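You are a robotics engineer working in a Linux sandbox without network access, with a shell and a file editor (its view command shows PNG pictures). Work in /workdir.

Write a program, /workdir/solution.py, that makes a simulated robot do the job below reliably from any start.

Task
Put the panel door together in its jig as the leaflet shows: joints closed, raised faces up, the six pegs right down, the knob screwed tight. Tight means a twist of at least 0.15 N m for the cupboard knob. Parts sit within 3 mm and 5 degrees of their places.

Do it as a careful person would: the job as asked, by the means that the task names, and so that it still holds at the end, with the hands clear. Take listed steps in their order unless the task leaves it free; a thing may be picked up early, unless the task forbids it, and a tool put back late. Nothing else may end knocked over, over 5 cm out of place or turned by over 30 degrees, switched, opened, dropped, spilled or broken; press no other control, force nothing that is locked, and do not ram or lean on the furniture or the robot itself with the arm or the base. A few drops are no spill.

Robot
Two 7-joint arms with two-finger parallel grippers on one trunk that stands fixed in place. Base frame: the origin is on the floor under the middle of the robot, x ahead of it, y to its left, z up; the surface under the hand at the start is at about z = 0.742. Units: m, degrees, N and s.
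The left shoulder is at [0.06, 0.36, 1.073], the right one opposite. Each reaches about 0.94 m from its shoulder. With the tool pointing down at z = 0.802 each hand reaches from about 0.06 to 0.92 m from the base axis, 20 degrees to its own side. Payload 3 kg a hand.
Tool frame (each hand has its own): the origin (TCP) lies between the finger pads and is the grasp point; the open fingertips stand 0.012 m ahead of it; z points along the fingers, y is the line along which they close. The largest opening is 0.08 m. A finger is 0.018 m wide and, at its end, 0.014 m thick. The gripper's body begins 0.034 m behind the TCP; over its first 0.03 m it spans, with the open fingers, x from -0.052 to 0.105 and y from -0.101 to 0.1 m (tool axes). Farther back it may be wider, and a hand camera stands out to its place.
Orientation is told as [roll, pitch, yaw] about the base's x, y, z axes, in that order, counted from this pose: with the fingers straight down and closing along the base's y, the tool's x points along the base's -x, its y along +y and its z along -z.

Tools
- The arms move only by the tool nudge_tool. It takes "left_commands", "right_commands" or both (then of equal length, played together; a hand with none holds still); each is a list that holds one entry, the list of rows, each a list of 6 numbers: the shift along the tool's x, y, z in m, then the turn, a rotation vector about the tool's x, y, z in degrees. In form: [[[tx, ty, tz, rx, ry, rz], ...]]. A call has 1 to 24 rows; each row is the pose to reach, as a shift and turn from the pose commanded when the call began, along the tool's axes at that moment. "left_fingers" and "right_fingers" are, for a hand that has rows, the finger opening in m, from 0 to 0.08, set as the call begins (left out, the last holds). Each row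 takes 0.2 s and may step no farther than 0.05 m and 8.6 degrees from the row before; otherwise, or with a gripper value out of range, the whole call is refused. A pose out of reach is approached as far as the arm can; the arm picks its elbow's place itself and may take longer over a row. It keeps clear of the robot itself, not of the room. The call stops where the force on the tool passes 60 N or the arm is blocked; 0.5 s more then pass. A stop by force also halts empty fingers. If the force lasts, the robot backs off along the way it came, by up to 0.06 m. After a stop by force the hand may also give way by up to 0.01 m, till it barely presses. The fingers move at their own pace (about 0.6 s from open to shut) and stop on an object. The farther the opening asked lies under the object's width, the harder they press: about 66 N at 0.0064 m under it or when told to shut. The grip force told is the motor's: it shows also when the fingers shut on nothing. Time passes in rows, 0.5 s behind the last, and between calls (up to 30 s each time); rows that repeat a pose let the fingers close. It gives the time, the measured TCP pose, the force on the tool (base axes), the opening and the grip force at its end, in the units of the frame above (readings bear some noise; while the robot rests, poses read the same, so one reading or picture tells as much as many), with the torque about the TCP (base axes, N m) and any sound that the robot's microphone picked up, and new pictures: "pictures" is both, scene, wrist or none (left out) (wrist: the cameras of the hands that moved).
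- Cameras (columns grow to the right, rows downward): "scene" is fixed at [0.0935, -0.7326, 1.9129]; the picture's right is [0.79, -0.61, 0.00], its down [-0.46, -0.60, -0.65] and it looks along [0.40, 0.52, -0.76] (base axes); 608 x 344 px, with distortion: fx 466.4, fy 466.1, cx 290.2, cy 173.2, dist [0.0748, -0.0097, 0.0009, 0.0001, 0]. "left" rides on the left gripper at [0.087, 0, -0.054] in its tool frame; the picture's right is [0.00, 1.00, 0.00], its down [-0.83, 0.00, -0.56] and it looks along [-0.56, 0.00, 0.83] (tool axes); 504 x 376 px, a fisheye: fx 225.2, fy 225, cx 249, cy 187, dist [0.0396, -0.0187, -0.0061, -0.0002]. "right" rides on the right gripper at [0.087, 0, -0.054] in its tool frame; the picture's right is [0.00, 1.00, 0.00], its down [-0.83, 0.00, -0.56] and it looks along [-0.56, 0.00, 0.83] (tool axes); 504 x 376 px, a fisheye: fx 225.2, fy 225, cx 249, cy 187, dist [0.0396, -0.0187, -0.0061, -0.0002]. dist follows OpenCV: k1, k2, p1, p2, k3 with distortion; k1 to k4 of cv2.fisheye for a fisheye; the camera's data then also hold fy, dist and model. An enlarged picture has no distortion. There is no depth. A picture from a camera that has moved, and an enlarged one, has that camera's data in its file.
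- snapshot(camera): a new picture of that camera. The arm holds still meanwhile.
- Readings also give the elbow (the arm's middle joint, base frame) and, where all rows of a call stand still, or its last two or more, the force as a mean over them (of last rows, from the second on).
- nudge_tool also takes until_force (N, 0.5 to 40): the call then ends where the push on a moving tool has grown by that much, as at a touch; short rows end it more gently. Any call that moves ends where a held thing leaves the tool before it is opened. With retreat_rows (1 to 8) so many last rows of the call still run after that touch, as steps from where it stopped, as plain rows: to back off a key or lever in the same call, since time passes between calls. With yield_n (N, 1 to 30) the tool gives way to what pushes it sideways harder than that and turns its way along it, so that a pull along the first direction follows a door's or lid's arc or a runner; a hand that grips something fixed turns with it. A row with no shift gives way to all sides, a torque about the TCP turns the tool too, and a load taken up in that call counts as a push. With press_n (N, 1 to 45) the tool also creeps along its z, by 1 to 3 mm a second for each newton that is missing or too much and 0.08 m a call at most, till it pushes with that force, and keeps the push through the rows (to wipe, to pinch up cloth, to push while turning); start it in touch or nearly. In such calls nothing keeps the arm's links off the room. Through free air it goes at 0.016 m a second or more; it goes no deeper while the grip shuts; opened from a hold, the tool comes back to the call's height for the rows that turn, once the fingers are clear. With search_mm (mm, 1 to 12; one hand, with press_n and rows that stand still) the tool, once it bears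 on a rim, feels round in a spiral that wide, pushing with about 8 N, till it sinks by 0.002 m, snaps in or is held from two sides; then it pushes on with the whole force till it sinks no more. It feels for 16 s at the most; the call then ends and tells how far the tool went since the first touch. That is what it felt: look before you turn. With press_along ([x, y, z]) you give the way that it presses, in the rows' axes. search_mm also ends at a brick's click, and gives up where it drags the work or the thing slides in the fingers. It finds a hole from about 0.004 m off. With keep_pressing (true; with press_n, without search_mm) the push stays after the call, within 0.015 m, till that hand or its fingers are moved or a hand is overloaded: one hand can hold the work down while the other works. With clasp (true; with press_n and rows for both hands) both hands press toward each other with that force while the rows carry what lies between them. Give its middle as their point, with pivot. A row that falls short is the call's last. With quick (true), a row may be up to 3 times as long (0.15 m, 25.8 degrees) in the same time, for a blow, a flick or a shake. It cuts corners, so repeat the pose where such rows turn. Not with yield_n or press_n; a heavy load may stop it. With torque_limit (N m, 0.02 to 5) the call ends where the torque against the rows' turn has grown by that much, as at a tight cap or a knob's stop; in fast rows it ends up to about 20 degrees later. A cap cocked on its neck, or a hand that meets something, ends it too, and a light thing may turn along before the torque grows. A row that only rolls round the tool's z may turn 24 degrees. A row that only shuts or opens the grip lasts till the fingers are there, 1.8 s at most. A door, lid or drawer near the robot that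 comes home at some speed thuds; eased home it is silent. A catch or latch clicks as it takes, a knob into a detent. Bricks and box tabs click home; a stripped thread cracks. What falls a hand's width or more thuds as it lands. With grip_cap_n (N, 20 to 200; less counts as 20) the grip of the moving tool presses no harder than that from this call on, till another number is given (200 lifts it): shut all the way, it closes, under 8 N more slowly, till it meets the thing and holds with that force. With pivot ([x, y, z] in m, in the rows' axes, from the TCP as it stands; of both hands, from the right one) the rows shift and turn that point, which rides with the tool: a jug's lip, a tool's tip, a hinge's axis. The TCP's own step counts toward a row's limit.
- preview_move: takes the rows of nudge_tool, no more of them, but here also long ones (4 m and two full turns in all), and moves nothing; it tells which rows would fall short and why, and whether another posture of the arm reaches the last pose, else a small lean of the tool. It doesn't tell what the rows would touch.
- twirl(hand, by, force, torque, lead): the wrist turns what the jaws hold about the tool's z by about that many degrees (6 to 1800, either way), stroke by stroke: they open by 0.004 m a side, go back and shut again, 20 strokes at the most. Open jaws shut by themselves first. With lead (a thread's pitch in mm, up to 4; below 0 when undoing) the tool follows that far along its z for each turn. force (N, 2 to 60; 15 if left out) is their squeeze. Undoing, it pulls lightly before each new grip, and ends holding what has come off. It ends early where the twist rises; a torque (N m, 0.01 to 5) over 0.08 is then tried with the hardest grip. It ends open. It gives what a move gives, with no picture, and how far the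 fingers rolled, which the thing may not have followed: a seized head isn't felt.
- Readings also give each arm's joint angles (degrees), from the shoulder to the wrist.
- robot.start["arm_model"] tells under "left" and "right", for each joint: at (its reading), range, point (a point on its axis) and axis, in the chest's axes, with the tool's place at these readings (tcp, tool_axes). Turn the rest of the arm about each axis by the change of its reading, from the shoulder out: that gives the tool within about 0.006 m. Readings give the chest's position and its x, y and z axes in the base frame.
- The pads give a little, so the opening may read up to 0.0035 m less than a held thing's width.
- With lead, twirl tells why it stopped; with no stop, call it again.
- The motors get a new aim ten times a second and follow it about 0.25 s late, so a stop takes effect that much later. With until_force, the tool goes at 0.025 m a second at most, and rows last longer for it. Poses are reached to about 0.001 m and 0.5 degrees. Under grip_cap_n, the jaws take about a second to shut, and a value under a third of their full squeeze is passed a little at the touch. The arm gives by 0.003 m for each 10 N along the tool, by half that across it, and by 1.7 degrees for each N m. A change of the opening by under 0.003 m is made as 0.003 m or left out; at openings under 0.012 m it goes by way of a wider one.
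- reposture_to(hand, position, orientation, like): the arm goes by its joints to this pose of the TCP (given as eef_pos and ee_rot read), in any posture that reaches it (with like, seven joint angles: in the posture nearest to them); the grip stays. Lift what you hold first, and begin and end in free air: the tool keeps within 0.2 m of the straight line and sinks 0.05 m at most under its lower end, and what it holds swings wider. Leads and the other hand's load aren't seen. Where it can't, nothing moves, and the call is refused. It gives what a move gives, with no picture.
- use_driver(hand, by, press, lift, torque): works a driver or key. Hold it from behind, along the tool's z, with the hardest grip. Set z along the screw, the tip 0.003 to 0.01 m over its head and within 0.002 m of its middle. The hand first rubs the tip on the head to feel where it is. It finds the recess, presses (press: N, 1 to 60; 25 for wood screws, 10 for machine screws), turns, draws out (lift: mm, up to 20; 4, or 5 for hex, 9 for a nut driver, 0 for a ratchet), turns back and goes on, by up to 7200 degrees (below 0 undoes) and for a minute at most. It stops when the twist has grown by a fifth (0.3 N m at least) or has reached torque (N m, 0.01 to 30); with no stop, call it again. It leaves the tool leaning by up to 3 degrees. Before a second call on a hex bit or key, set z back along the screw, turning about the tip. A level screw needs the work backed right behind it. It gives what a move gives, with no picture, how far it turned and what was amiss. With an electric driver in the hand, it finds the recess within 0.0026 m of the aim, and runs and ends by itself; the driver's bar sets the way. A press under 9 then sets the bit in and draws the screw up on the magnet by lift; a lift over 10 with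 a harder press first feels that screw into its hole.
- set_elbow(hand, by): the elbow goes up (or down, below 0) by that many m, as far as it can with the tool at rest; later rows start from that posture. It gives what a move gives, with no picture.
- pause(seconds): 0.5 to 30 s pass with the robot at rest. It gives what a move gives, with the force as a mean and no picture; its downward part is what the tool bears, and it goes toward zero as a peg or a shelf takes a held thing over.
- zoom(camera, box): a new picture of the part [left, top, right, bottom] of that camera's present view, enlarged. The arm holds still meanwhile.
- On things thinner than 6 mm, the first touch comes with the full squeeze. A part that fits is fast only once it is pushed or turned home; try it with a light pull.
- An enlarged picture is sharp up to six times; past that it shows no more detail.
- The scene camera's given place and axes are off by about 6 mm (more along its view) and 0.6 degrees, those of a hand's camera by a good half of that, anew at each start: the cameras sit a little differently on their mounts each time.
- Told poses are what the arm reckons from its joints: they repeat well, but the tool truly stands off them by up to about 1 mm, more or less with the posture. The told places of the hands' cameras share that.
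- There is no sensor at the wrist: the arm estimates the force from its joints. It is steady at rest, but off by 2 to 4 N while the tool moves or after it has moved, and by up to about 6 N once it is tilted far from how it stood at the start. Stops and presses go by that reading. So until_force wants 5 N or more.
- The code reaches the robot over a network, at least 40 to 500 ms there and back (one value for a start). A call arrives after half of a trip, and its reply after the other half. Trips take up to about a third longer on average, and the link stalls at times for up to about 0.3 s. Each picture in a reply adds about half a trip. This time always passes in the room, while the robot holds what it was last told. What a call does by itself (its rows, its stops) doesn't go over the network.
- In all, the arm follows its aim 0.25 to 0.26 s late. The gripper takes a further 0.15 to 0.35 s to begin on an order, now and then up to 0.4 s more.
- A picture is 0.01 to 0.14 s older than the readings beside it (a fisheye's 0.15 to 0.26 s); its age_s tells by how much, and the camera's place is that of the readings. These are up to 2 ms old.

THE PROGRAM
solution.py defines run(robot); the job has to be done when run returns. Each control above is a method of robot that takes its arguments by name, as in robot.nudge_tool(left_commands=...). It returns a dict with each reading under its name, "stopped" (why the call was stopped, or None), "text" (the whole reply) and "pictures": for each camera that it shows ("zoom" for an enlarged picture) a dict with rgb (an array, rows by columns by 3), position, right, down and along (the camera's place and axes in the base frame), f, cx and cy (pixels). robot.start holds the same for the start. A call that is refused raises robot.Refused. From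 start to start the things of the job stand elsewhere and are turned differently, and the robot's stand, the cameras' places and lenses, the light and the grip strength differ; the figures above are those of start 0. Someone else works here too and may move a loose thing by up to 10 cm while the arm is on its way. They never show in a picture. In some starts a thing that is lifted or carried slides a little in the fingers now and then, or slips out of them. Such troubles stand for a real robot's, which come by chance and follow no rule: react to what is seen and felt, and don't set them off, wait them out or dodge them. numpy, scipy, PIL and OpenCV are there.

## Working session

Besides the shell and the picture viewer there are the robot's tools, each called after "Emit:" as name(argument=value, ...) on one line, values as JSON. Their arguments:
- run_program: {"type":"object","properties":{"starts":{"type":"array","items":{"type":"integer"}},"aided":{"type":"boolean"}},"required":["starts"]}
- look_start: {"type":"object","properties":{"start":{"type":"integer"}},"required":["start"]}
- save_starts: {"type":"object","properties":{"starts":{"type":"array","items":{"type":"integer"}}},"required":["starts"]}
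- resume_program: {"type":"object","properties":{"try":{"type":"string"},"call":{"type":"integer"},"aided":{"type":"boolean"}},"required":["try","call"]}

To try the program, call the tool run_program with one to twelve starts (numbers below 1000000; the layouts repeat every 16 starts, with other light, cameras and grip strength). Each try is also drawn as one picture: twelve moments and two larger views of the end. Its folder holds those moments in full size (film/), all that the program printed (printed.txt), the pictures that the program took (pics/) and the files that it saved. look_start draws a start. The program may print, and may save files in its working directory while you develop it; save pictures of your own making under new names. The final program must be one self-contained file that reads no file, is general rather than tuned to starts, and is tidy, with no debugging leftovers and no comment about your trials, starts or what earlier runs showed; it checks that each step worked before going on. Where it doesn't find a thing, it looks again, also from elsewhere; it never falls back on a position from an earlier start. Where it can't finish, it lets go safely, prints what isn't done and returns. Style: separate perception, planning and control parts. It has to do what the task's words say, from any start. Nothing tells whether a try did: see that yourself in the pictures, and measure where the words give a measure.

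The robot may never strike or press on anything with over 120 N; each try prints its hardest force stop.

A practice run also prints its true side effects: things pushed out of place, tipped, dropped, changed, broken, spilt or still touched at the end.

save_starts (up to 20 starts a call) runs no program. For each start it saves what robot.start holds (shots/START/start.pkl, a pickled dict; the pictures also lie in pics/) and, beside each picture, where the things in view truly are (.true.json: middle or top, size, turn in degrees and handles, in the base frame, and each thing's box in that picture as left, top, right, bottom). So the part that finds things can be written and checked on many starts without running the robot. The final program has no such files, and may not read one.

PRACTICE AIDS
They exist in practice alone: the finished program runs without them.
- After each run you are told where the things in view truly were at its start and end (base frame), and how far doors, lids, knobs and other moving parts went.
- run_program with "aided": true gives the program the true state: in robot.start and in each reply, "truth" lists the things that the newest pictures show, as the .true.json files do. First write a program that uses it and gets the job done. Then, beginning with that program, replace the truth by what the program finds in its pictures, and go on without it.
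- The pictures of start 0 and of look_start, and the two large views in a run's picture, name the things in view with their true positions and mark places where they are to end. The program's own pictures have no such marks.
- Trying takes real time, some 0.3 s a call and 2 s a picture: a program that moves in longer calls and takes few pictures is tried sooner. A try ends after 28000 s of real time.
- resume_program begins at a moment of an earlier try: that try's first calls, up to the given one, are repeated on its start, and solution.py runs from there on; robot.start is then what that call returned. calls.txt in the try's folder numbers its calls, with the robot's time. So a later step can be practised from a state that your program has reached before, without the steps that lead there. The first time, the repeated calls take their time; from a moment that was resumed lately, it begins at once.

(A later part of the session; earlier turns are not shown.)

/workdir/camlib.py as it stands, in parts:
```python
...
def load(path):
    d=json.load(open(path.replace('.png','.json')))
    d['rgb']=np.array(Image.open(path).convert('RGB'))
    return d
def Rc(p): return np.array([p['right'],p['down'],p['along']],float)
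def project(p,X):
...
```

View /workdir/pics/m1.png

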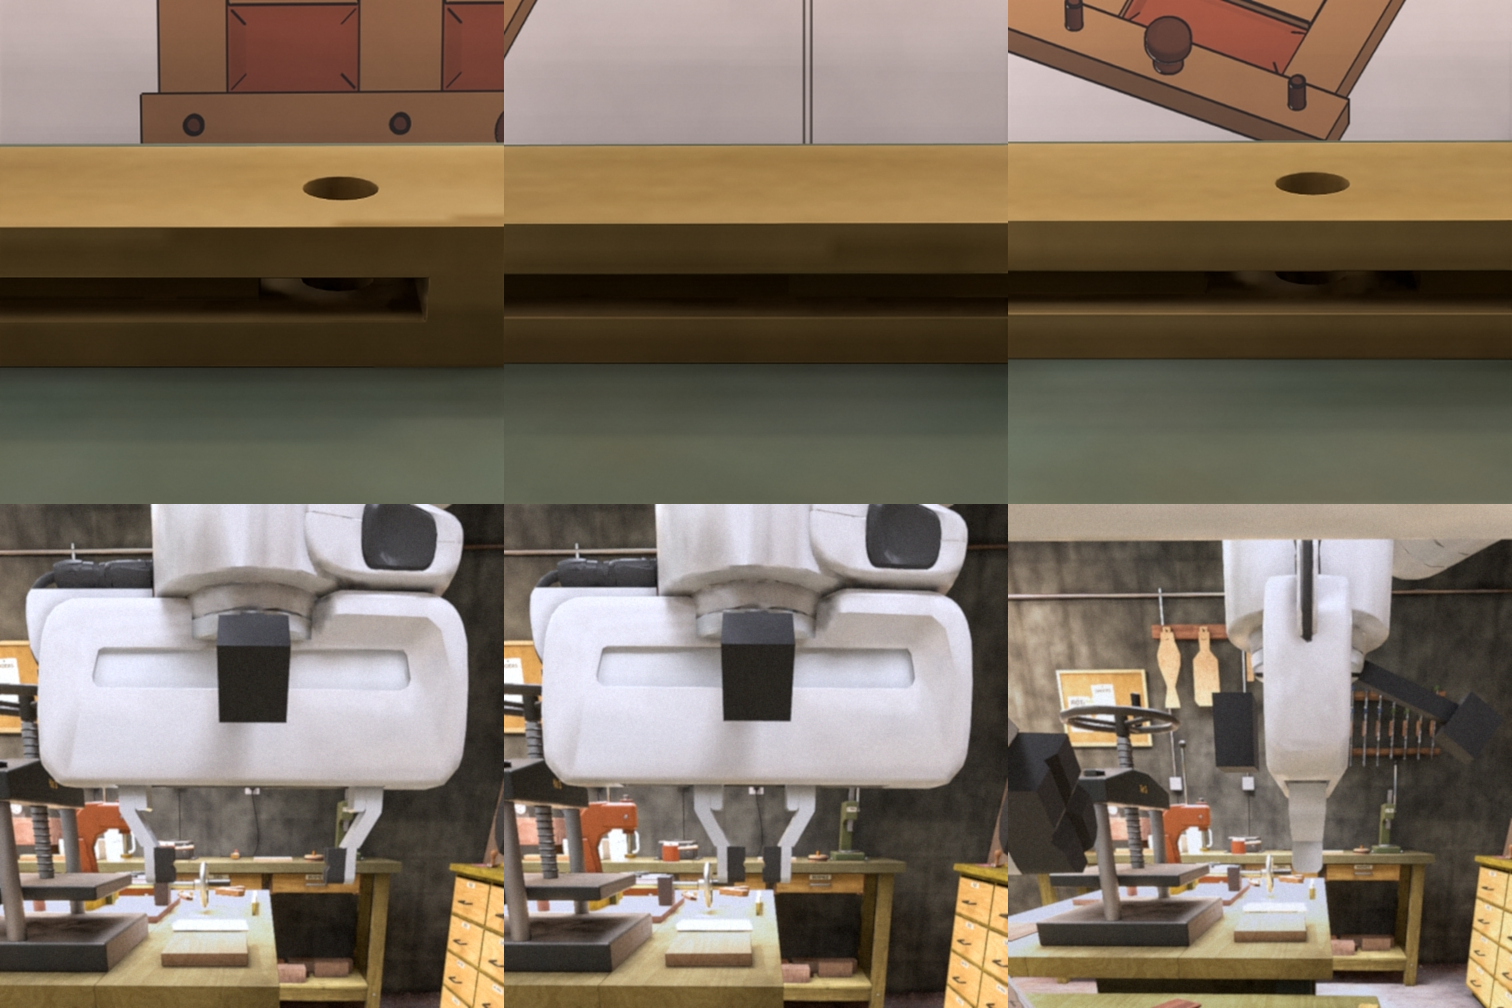

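```bash
mkdir -p /workdir/src; cd /workdir; cat > meas.py <<'E'
# offline measurement of part dimensions by bundle adjustment
from camlib import *
import glob,sys
from scipy.spatial.transform import Rotation as Rot
from scipy.optimize import least_squares
def loop(pts,z): 
    P=np.array([[*p,z] for p in pts]); return [(P[i],P[(i+1)%len(P)]) for i in range(len(P))]
def rect(x0,x1,y0,y1,z): return loop([(x0,y0),(x1,y0),(x1,y1),(x0,y1)],z)
def ring(x,y,z,r,n=24): 
    r=r/np.cos(np.pi/n); return loop([(x+r*np.cos(a),y+r*np.sin(a)) for a in np.arange(n)*2*np.pi/n],z)
def seg(a,b): return [(np.array(a,float),np.array(b,float))]
D=dict(sh=58,lt=15,tz=12.5,hx=73,hr=5.5,e0=-14,e1=11,ehy=-1,gz0=7,gz1=13,tip=86,tipz=11.5,
 s_h0=130,s_h1=20,s_h2=-130,s_hx=-3,s_hr=5.5,s_z0=5.5,s_z1=14.5,s_y=145,
 m_l=34.5,m_w=14,m_t=40.5,m_tw=7,m_z=19.5,p_z=11.5,p_bl=53.5,p_bw=20.5,p_tl=45,p_tw=12,p_bz=12.3,p_l=60.5,p_w=27.5)
def model(k,d):
    if k in('lock','end'):
        w=22 if k=='lock' else 18; y0,y1=(-d['lt'],d['lt']) if k=='lock' else (d['e0'],d['e1']); hy=0 if k=='lock' else d['ehy']; s=d['sh']
        E=rect(-s,s,-w,w,20)
        for q in(-1,1):
            E+=ring(q*d['hx'],hy,d['tz'],d['hr'])
            for y in(y0,y1): E+=seg((q*60,y,d['tz']),(q*82,y,d['tz']))
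            E+=seg((q*d['tip'],y0+3,d['tipz']),(q*d['tip'],y1-3,d['tipz']))
        for y in ((-w,w) if k=='lock' else (w,)):
            for z in(d['gz0'],d['gz1'],0): E+=seg((-55,y,z),(55,y,z))
        B=[(-s,s,-w,w,0,20),(-84,84,y0,y1,7.5,12)]
    if k=='stile':
        E=rect(-18,18,-158,158,30)
        for h in('s_h0','s_h1','s_h2'): E+=ring(d['s_hx'],d[h],30,d['s_hr'])
        E+=seg((-18,-140,0),(-18,140,0))
        for z in('s_z0','s_z1'): E+=seg((-18,-140,d[z]),(-18,140,d[z]))
        for q in(-1,1): E+=seg((-18,q*d['s_y'],7),(-18,q*d['s_y'],13))
        B=[(-18,18,-158,158,0,30)]
    if k=='mun':
        l,w=d['m_l'],d['m_w']
        E=rect(-l,l,-w,w,d['m_z'])
        for q in(-1,1):
            E+=seg((q*d['m_t'],-4,11.5),(q*d['m_t'],4,11.5))
        B=[(-l,l,-w,w,0,19)]
    if k=='pan':
        E=rect(-d['p_l'],d['p_l'],-d['p_w'],d['p_w'],d['p_z'])+rect(-d['p_bl'],d['p_bl'],-d['p_bw'],d['p_bw'],d['p_bz'])+rect(-d['p_tl'],d['p_tl'],-d['p_tw'],d['p_tw'],18)
        B=[(-45,45,-12,12,0,18)]
    return np.array(E)/1000,np.array(B)/1000
def pose(v):
    return Rot.from_euler('xyz',[v[3],v[4],v[5]],degrees=True).as_matrix(),np.array(v[:3])
def corr(p,m):
    q=dict(p); R=Rc(p).T; u,_,vt=np.linalg.svd(R); R=u@vt
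    q['position']=np.array(p['position'])+R@m[:3]/1000
    R=R@Rot.from_rotvec(np.radians(m[3:])).as_matrix()
    q['right'],q['down'],q['along']=R.T
    return q
def visible(P,c,B):
    d=c-P; L=np.linalg.norm(d,axis=1,keepdims=True); d=d/L; ok=np.ones(len(P),bool)
    for b in B:
        lo=b[::2]+3e-4; hi=b[1::2]-3e-4
        t0=(lo-P)/d;t1=(hi-P)/d
        a=np.minimum(t0,t1).max(1); e=np.maximum(t0,t1).min(1)
        ok&=~(np.maximum(a,0.002)<e)
    return ok
E
cat > t2.py <<'E'
from camlib import *
# ortho crops with mm grid, in the part's frame
def crop(f,c,yaw,z,hx,hy,res=0.00015):
    p=load(f); a=np.radians(yaw)
    X,Y=np.meshgrid(np.arange(-hx,hx,res),np.arange(hy,-hy,-res))
    W=np.stack([c[0]+X*np.cos(a)-Y*np.sin(a),c[1]+X*np.sin(a)+Y*np.cos(a),np.full_like(X,z)],-1)
    uv=project(p,W).astype(np.float32); im=cv2.remap(p['rgb'],uv[...,0],uv[...,1],cv2.INTER_CUBIC)
    for x in np.arange(-0.09,0.091,0.01):
        i=int(round((x+hx)/res)); 
        for y in np.arange(-0.03,0.031,0.01): cv2.drawMarker(im,(i,int(round((hy-y)/res))),(0,255,255),0,5)
    return im
d='runs/006_start10/pics/'
ims=[crop(d+'009_zoom.png',(0.561,0.294),-7,0.746+0.0125,0.1,0.035),crop(d+'025_zoom.png',(0.566,0.149),103,0.746+0.0125,0.1,0.035),crop(d+'040_zoom.png',(0.556,-0.139),86,0.746+0.02,0.1,0.035),crop(d+'055_zoom.png',(0.769,-0.386),59,0.746+0.012,0.1,0.035)]
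Image.fromarray(np.vstack(ims)).save('pics/m1.png')
# pixel convention between fisheye and zoom
for a,b in (('053_right','055_zoom'),('038_right','040_zoom'),('023_left','025_zoom'),('028_left','029_zoom')):
    A=load(d+a+'.png');B=load(d+b+'.png')
    v,u=np.mgrid[:504,:504]; r=np.stack([(u-B['cx'])/B['f'],(v-B['cy'])/B['f'],np.ones(u.shape)],-1)@Rc(B)*0.15+np.array(B['position'])
    uv=project(A,r).astype(np.float32); w=cv2.remap(A['rgb'],uv[...,0],uv[...,1],cv2.INTER_CUBIC)
    M=np.eye(2,3,dtype=np.float32)
    _,M=cv2.findTransformECC(w.mean(2).astype(np.float32),B['rgb'].mean(2).astype(np.float32),M,cv2.MOTION_AFFINE)
    print(B['f'],B['cx'],B['cy'],M[:,:2].round(4).tolist(),(M@[252,252,1]-252).round(2))
d='runs/007_start10/pics/'
import glob
fs=sorted(glob.glob(d+'*.png'))
for i,f in enumerate(fs):
  if 'zoom' in f and 'zoom' not in fs[i-1]:
    A=load(fs[i-1]);B=load(f)
    v,u=np.mgrid[:504,:504]; r=np.stack([(u-B['cx'])/B['f'],(v-B['cy'])/B['f'],np.ones(u.shape)],-1)@Rc(B)*0.15+np.array(B['position'])
    uv=project(A,r).astype(np.float32); w=cv2.remap(A['rgb'],uv[...,0],uv[...,1],cv2.INTER_CUBIC)
    M=np.eye(2,3,dtype=np.float32)
    _,M=cv2.findTransformECC(w.mean(2).astype(np.float32),B['rgb'].mean(2).astype(np.float32),M,cv2.MOTION_AFFINE)
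    print('still',B['f'],B['cx'],B['cy'],M[:,:2].round(4).tolist(),(M@[252,252,1]-252).round(2))
E
python3 t2.py
```

```text
386.0 254.6 389.4 [[0.9932000041007996, 0.006800000090152025], [0.00039999998989515007, 1.0029000043869019]] [-1.4 -1.8]
599.5 251.8 435.8 [[0.991100013256073, 0.0035000001080334187], [-0.0034000000450760126, 0.9865999817848206]] [-1.05 -3.  ]
307.9 257.3 383.3 [[1.0174000263214111, -0.004800000227987766], [-0.002099999925121665, 1.0247000455856323]] [ 2.29 -1.4 ]
437.0 257.8 86.4 [[0.9993000030517578, -9.999999747378752e-05], [0.002199999988079071, 0.9991000294685364]] [ 1.81 -1.32]
still 534.6 248.4 -30.9 [[0.9980000257492065, -0.0007999999797903001], [-9.999999747378752e-05, 1.0058000087738037]] [1.13 0.07]
still 1215.5 257.7 -130.5 [[1.0012999773025513, -0.0052999998442828655], [-0.0010000000474974513, 1.0025999546051025]] [3.19 2.7 ]
still 1207.2 257.7 -139.9 [[1.0018999576568604, -0.0003000000142492354], [-0.0010999999940395355, 1.006100058555603]] [0.9  3.02]
still 1210.5 251.8 -134.8 [[0.9994999766349792, -0.0015999999595806003], [0.0012000000569969416, 0.9908000230789185]] [2.97 3.8 ]
still 620.1 259.4 -71.9 [[0.9976000189781189, -0.0013000000035390258], [0.0010000000474974513, 0.9962000250816345]] [1.47 0.19]
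still 620.1 259.4 -71.9 [[0.9976999759674072, -0.0007999999797903001], [0.002099999925121665, 0.9976000189781189]] [1.45 0.22]
```

View /workdir/pics/m1.png

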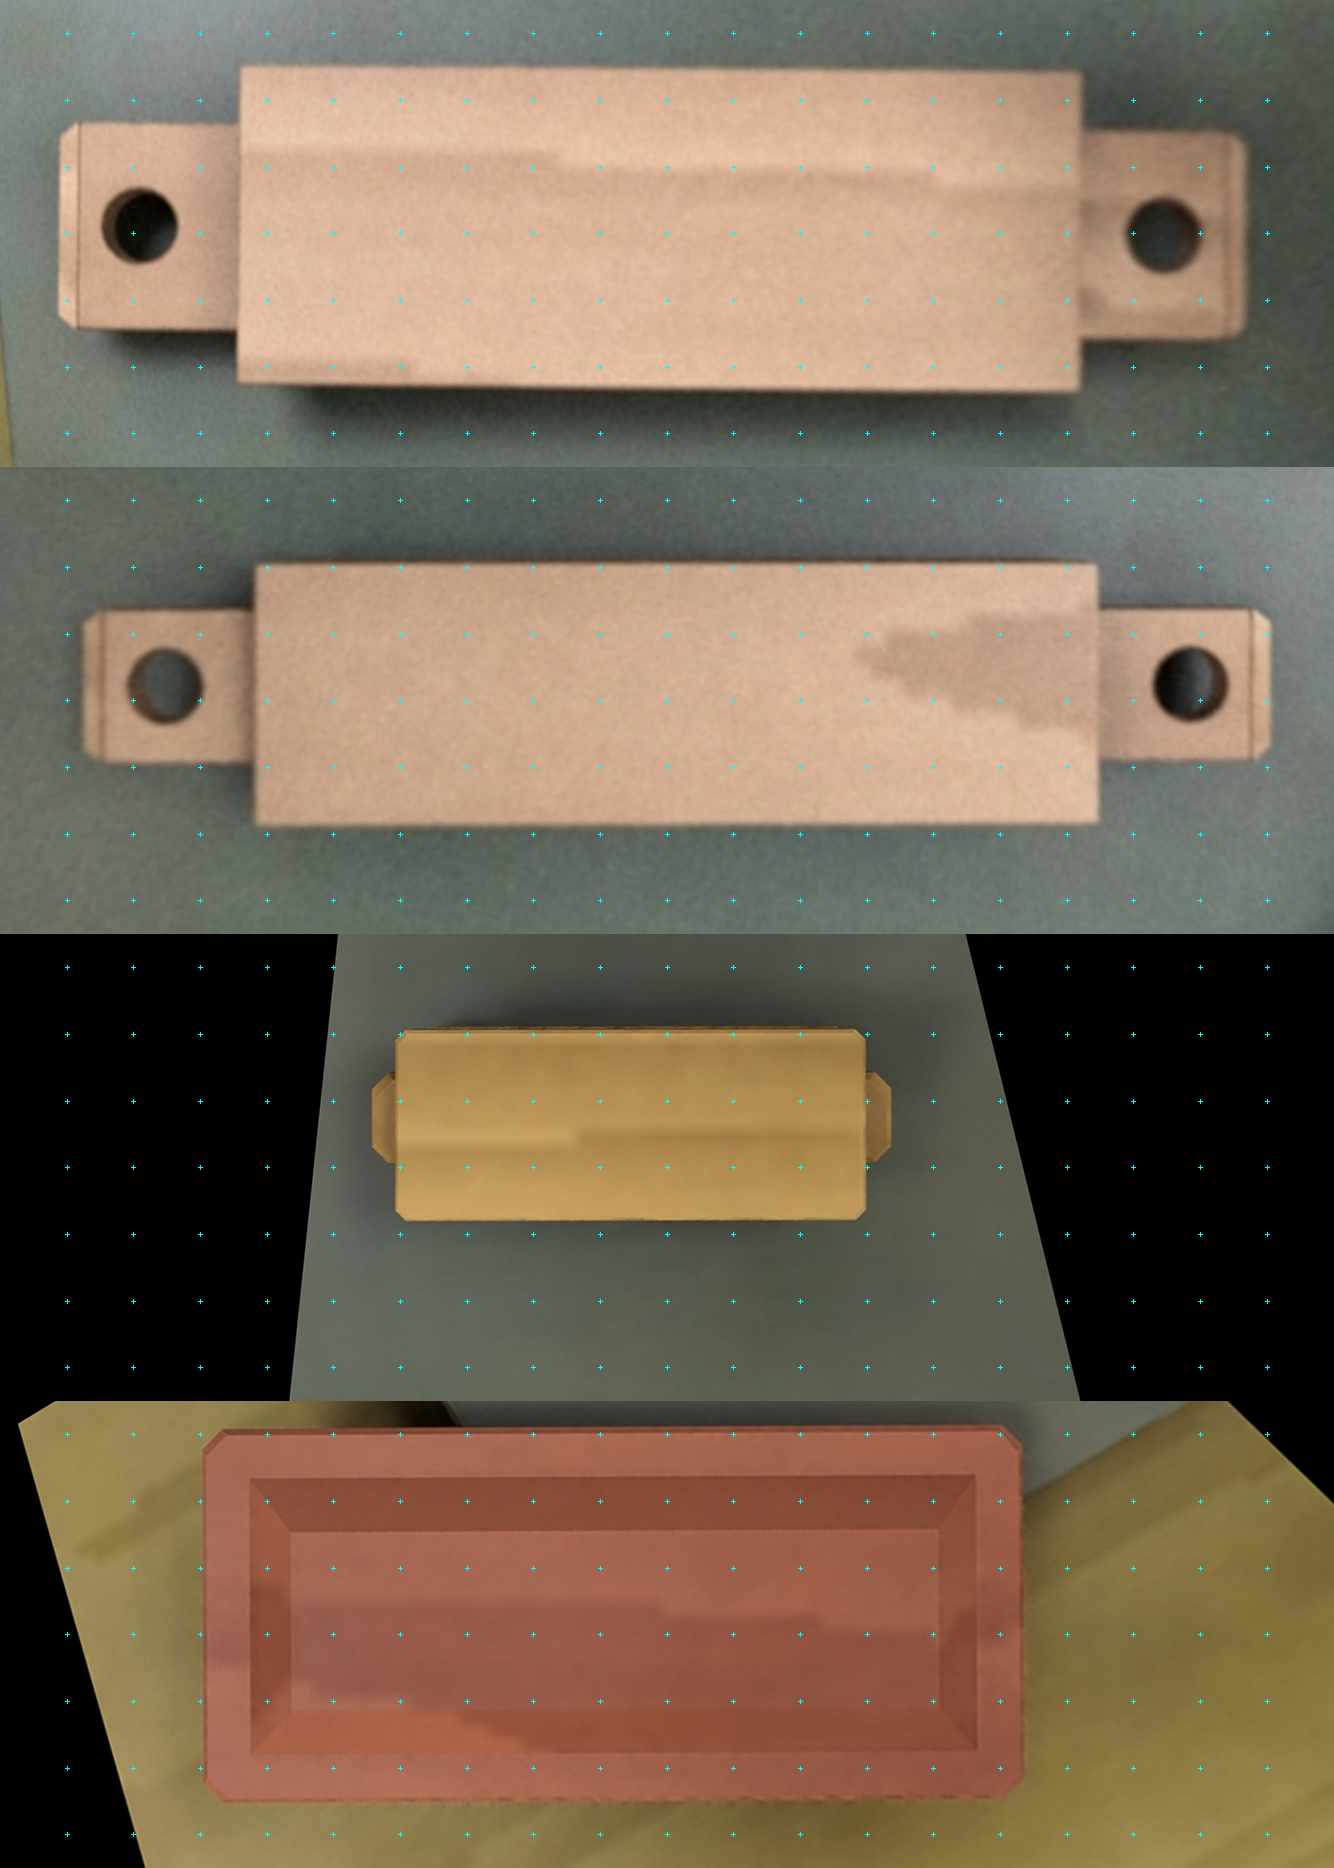

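```bash
cd /workdir; cat > t3.py <<'E'
from camlib import *
d='runs/004_start1/pics/'
def ray(p,u,v): return np.array([(u-p['cx'])/p['f'],(v-p['cy'])/p['f'],1])@Rc(p)
def onz(p,u,v,z): r=ray(p,503-u,503-v); c=np.array(p['position']); return c+r*(z-c[2])/r[2]
A=load(d+'003_zoom.png'); L=load(d+'012_zoom.png'); R=load(d+'010_zoom.png')
print('holes',[onz(A,u-504,v,0.775).round(3) for u,v in((555,434),(722,435),(952,437))])
print('left hole',onz(L,483/1.4,(1826-1410)/1.4,0.775),'stile corner',onz(L,386/1.4,(1857-1410)/1.4,0.775),onz(L,432/1.4,(1788-1410)/1.4,0.775))
bl=onz(L,278/1.4,(1771-1410)/1.4,0.736); print('leaflet bl',bl)
for y in (-0.04,-0.05,-0.06,-0.07):
  for uv in ((447,33),(454,398)):
    r=ray(A,503-uv[0],503-uv[1]);c=np.array(A['position']); print(y,(c+r*(y-c[1])/r[1]).round(3))
E
python3 t3.py
```

```text
holes [array([0.793, 0.256, 0.775]), array([0.792, 0.149, 0.775]), array([0.789, 0.003, 0.775])]
left hole [0.79903374 0.25588092 0.775     ] stile corner [0.78432377 0.28357292 0.775     ] [0.81905568 0.28301814 0.775     ]
leaflet bl [0.87339075 0.40021037 0.736     ]
-0.04 [ 1.02  -0.04   0.999]
-0.04 [ 0.876 -0.04   0.727]
-0.05 [ 1.048 -0.05   0.998]
-0.05 [ 0.896 -0.05   0.709]
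-0.06 [ 1.076 -0.06   0.997]
-0.06 [ 0.915 -0.06   0.691]
-0.07 [ 1.104 -0.07   0.995]
-0.07 [ 0.934 -0.07   0.673]
```

```bash
cd /workdir; cat > collect.py <<'E'
import numpy as np, json, pickle, time
from scipy.spatial.transform import Rotation as Rot
DOWN=np.diag([-1.,1,-1])
def rot(r,p,y): return Rot.from_euler('xyz',[r,p,y],degrees=True).as_matrix()@DOWN
CAM=np.array([0.087,0,-0.054])
class Rb:
    def __init__(s,robot):
        s.r=robot; s.last=robot.start; s.log=[]
        s.cmd={h:(np.array(s.last[h+'_eef_pos']),np.array(s.last[h+'_ee_rot'],float)) for h in('left','right')}
    def go(s,**tg):
        n=1
        for h,(p,e) in tg.items():
            n=max(n,int(np.ceil(np.linalg.norm(p-s.cmd[h][0])/0.045)),int(np.ceil(np.linalg.norm(e-s.cmd[h][1])/8)))
        fr=list(np.arange(1,n+1)/n)+[1,1]
        while fr:
            part,fr=fr[:24],fr[24:]; a={}
            if 'st' not in locals(): st={h:s.cmd[h] for h in tg}
            for h,(p,e) in tg.items():
                p0,e0=s.cmd[h]; Q=rot(*e0); rows=[]
                for f in part:
                    pp=st[h][0]+(p-st[h][0])*f; ee=st[h][1]+(e-st[h][1])*f
                    rows.append([*map(float,Q.T@(pp-p0)),*map(float,Rot.from_matrix(Q.T@rot(*ee)).as_rotvec(degrees=True))])
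                a[h+'_commands']=[rows]; s.cmd[h]=(pp,ee)
            s.last=s.r.nudge_tool(**a)
        for h in tg:
            err=np.linalg.norm(s.last[h+'_eef_pos']-s.cmd[h][0])
            if err>0.003 or s.last['stopped'] or 'reach' in s.last['text']:
                print('SHORT',h,tg[h],err,s.last['stopped'],[l for l in s.last['text'].split('\n') if 'reach' in l])
                s.cmd[h]=(np.array(s.last[h+'_eef_pos']),np.array(s.last[h+'_ee_rot'],float))
    def keep(s,h,tag,pic):
        pic=dict(pic); pic.update(hand=h,tag=tag,tcp=s.last[h+'_eef_pos'],rot=s.last[h+'_ee_rot'],q=s.last[h+'_joint angles']); s.log.append(pic); return pic
    def snap(s,h,tag): return s.keep(h,tag,s.r.snapshot(camera=h)['pictures'][h])
    def zoom(s,h,tag,pt,rad):
        p,e=s.cmd[h]; R=rot(*e); pic=dict(s.r.start['pictures'][h])
        pic.update(position=p+R@CAM,right=R@[0,1,0],down=R@[-.8265,0,-.563],along=R@[-.563,0,.8265])
        uv=project(pic,pt); k=225*np.arctan(rad/np.linalg.norm(pt-pic['position']))
        k=min(k,150); uv=np.clip(uv,k+1,[503-k,375-k])
        return s.keep(h,tag,s.r.zoom(camera=h,box=[int(uv[0]-k),int(uv[1]-k),int(uv[0]+k),int(uv[1]+k)])['pictures']['zoom'])
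def at(cam,pitch,yaw=0,roll=0): return (np.array(cam)-rot(roll,pitch,yaw)@CAM,np.array([roll,pitch,yaw],float))
def wd(h,pe):
    p,e=pe; z=rot(*e)[:,2]; w=p-0.207*z-[0.06,0.36 if h=='left' else -0.36,1.073]
    n=w-(w@z)*z; return np.linalg.norm(w-0.088*n/np.linalg.norm(n))
def run(robot):
    b=Rb(robot); T=robot.start['truth']
    held=[t for t in T if t['name']=='knob stile'][0]; zb=held['foot_top_z'][0]
    yaw=[t for t in T if 'peg' in t['name'] and t['foot_top_z'][0]>zb+0.001][0]['yaw']+90
    a=np.radians(yaw); U=np.array([np.cos(a),np.sin(a),0]);V=np.array([-np.sin(a),np.cos(a),0]);Z=np.array([0,0,1.])
    sp=max([t for t in T if t['name']=='short raised panel'],key=lambda t:t['centre']@U)
    O=np.array([*sp['centre'][:2],zb])+0.008*U+0.23*V
    for yl in (0.56,0.36,0.16):
        b.go(left=at([0.52,yl,1.08],10),right=at([0.52,yl-0.58,1.08],10))
        for h in('left','right'):
            pic=b.snap(h,'survey'); b.zoom(h,'surveyz',np.array([*pic['position'][:2],zb]),0.17)
    for vl in (0.08,0.26,0.44):
        tg={}
        for h,v in(('left',vl),('right',vl-0.56)):
            u=-0.03
            while wd(h,at(O+u*U+v*V+0.27*Z,3,yaw))>0.69: u-=0.01
            tg[h]=at(O+u*U+v*V+0.27*Z,3,yaw)
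        b.go(**tg)
        for h,v in(('left',vl),('right',vl-0.56)):
            pic=b.snap(h,'survey'); b.zoom(h,'surveyz',O+v*V,0.16)
    C={'left':np.array(min([t for t in T if 'rail' in t['name'] and t['tilt']==0],key=lambda t:np.hypot(t['centre'][0]-0.55,t['centre'][1]-0.4))['centre']),
       'right':np.array(min([t for t in T if ('pan' in t['name'] or 'mun' in t['name']) and t['tilt']==0],key=lambda t:np.hypot(t['centre'][0]-0.55,t['centre'][1]+0.3))['centre'])}
    for h,sg in(('left',-1),('right',1)):
        o='right' if h=='left' else 'left'
        b.go(**{o:(np.array([0.45,0.55*sg,1.05]),np.zeros(3))})
        az=np.degrees(np.arctan2(C[h][1]+0.36*sg,C[h][0]-0.06))
        for y,pitch,ang in((-70,0,32),(0,-18,48),(0,20,5),(70,0,32),(140,0,32)):
            y=az+sg*y; r=np.radians
            cam=C[h]+0.2*np.array([-np.cos(r(y))*np.sin(r(ang)),-np.sin(r(y))*np.sin(r(ang)),np.cos(r(ang))])
            b.go(**{h:at(cam,pitch,y)})
            b.snap(h,'cal'); b.zoom(h,'calz',C[h],0.1)
    pickle.dump(dict(pics=b.log,truth=T,O=O,yaw=yaw,C=C),open('data.pkl','wb'))
E
cat camlib.py collect.py > solution.py
```

```text
(no output)
```

Emit:
run_program(starts=[0,10], aided=true)

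```text
start 0: the program ran to its end; ended at 68 s after 62 calls; force stops 0; side effects: none; picture: runs/008_start0/film.png
truly, at the start (base frame, m): knob stile middle [0.475, 0.079, 0.769], turned -91.0 degrees; end rail middle [0.653, 0.515, 0.764], turned 83.0 degrees; lock rail middle [0.577, 0.168, 0.764], turned -38.0 degrees; end rail middle [0.54, 0.334, 0.764], turned -116.0 degrees; short raised panel middle [0.718, -0.153, 0.763], turned -91.0 degrees; short raised panel middle [0.59, -0.12, 0.763], turned -47.0 degrees; short muntin middle [0.491, -0.264, 0.764], turned 150.0 degrees; long raised panel middle [0.753, -0.291, 0.763], turned 25.0 degrees; long raised panel middle [0.626, -0.285, 0.763], turned -91.0 degrees; long muntin middle [0.599, -0.021, 0.764], turned 167.0 degrees; drawbore peg middle [0.705, 0.421, 0.776], turned -91.0 degrees; drawbore peg middle [0.704, 0.379, 0.776], turned -91.0 degrees; drawbore peg middle [0.703, 0.302, 0.774], turned -112.0 degrees; drawbore peg middle [0.772, 0.495, 0.774], turned 20.0 degrees; drawbore peg middle [0.746, 0.378, 0.776], turned -91.0 degrees; drawbore peg middle [0.77, 0.32, 0.774], turned 125.0 degrees
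truly, at the end (base frame, m): knob stile middle [0.475, 0.079, 0.769], turned -91.0 degrees; end rail middle [0.653, 0.515, 0.764], turned 83.0 degrees; lock rail middle [0.577, 0.168, 0.764], turned -38.0 degrees; end rail middle [0.54, 0.334, 0.764], turned -116.0 degrees; short raised panel middle [0.718, -0.153, 0.763], turned -91.0 degrees; short raised panel middle [0.59, -0.12, 0.763], turned -47.0 degrees; short muntin middle [0.491, -0.264, 0.764], turned 150.0 degrees; long raised panel middle [0.753, -0.291, 0.763], turned 25.0 degrees; long raised panel middle [0.626, -0.285, 0.763], turned -91.0 degrees; long muntin middle [0.599, -0.021, 0.764], turned 167.0 degrees; drawbore peg middle [0.705, 0.421, 0.776], turned -91.0 degrees; drawbore peg middle [0.704, 0.379, 0.776], turned -91.0 degrees; drawbore peg middle [0.703, 0.302, 0.774], turned -112.0 degrees; drawbore peg middle [0.772, 0.495, 0.774], turned 20.0 degrees; drawbore peg middle [0.746, 0.378, 0.776], turned -91.0 degrees; drawbore peg middle [0.77, 0.32, 0.774], turned 125.0 degrees

start 10: the program ran to its end; ended at 65 s after 62 calls; force stops 0; side effects: none; picture: runs/008_start10/film.png
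truly, at the start (base frame, m): knob stile middle [0.483, 0.051, 0.761], turned -91.0 degrees; end rail middle [0.675, 0.486, 0.756], turned 67.0 degrees; lock rail middle [0.561, 0.294, 0.756], turned -97.0 degrees; end rail middle [0.566, 0.149, 0.756], turned -167.0 degrees; short raised panel middle [0.726, -0.181, 0.755], turned -91.0 degrees; short raised panel middle [0.647, -0.186, 0.755], turned 79.0 degrees; short muntin middle [0.556, -0.139, 0.756], turned 86.0 degrees; long raised panel middle [0.769, -0.386, 0.755], turned -121.0 degrees; long raised panel middle [0.634, -0.313, 0.755], turned -91.0 degrees; long muntin middle [0.47, -0.348, 0.756], turned 75.0 degrees; drawbore peg middle [0.713, 0.393, 0.768], turned -91.0 degrees; drawbore peg middle [0.712, 0.351, 0.768], turned -91.0 degrees; drawbore peg middle [0.701, 0.272, 0.766], turned -112.0 degrees; drawbore peg middle [0.785, 0.385, 0.766], turned 51.0 degrees; drawbore peg middle [0.754, 0.35, 0.768], turned -91.0 degrees; drawbore peg middle [0.753, 0.308, 0.768], turned -91.0 degrees
truly, at the end (base frame, m): knob stile middle [0.483, 0.051, 0.761], turned -91.0 degrees; end rail middle [0.675, 0.486, 0.756], turned 67.0 degrees; lock rail middle [0.561, 0.294, 0.756], turned -97.0 degrees; end rail middle [0.566, 0.149, 0.756], turned -167.0 degrees; short raised panel middle [0.726, -0.181, 0.755], turned -91.0 degrees; short raised panel middle [0.647, -0.186, 0.755], turned 79.0 degrees; short muntin middle [0.556, -0.139, 0.756], turned 86.0 degrees; long raised panel middle [0.769, -0.386, 0.755], turned -121.0 degrees; long raised panel middle [0.634, -0.313, 0.755], turned -91.0 degrees; long muntin middle [0.47, -0.348, 0.756], turned 75.0 degrees; drawbore peg middle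 [0.713, 0.393, 0.768], turned -91.0 degrees; drawbore peg middle [0.712, 0.351, 0.768], turned -91.0 degrees; drawbore peg middle [0.701, 0.272, 0.766], turned -112.0 degrees; drawbore peg middle [0.785, 0.385, 0.766], turned 51.0 degrees; drawbore peg middle [0.754, 0.35, 0.768], turned -91.0 degrees; drawbore peg middle [0.753, 0.308, 0.768], turned -91.0 degrees
```

```bash
cd /workdir; ls -la runs/*/data.pkl; df -h . | tail -1
```

```text
-rw-r--r-- 1 agent agent 29296967 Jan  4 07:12 runs/008_start0/data.pkl
-rw-r--r-- 1 agent agent 29296967 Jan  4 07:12 runs/008_start10/data.pkl
/dev/vda        252G  1.6G   80G   2% /
```

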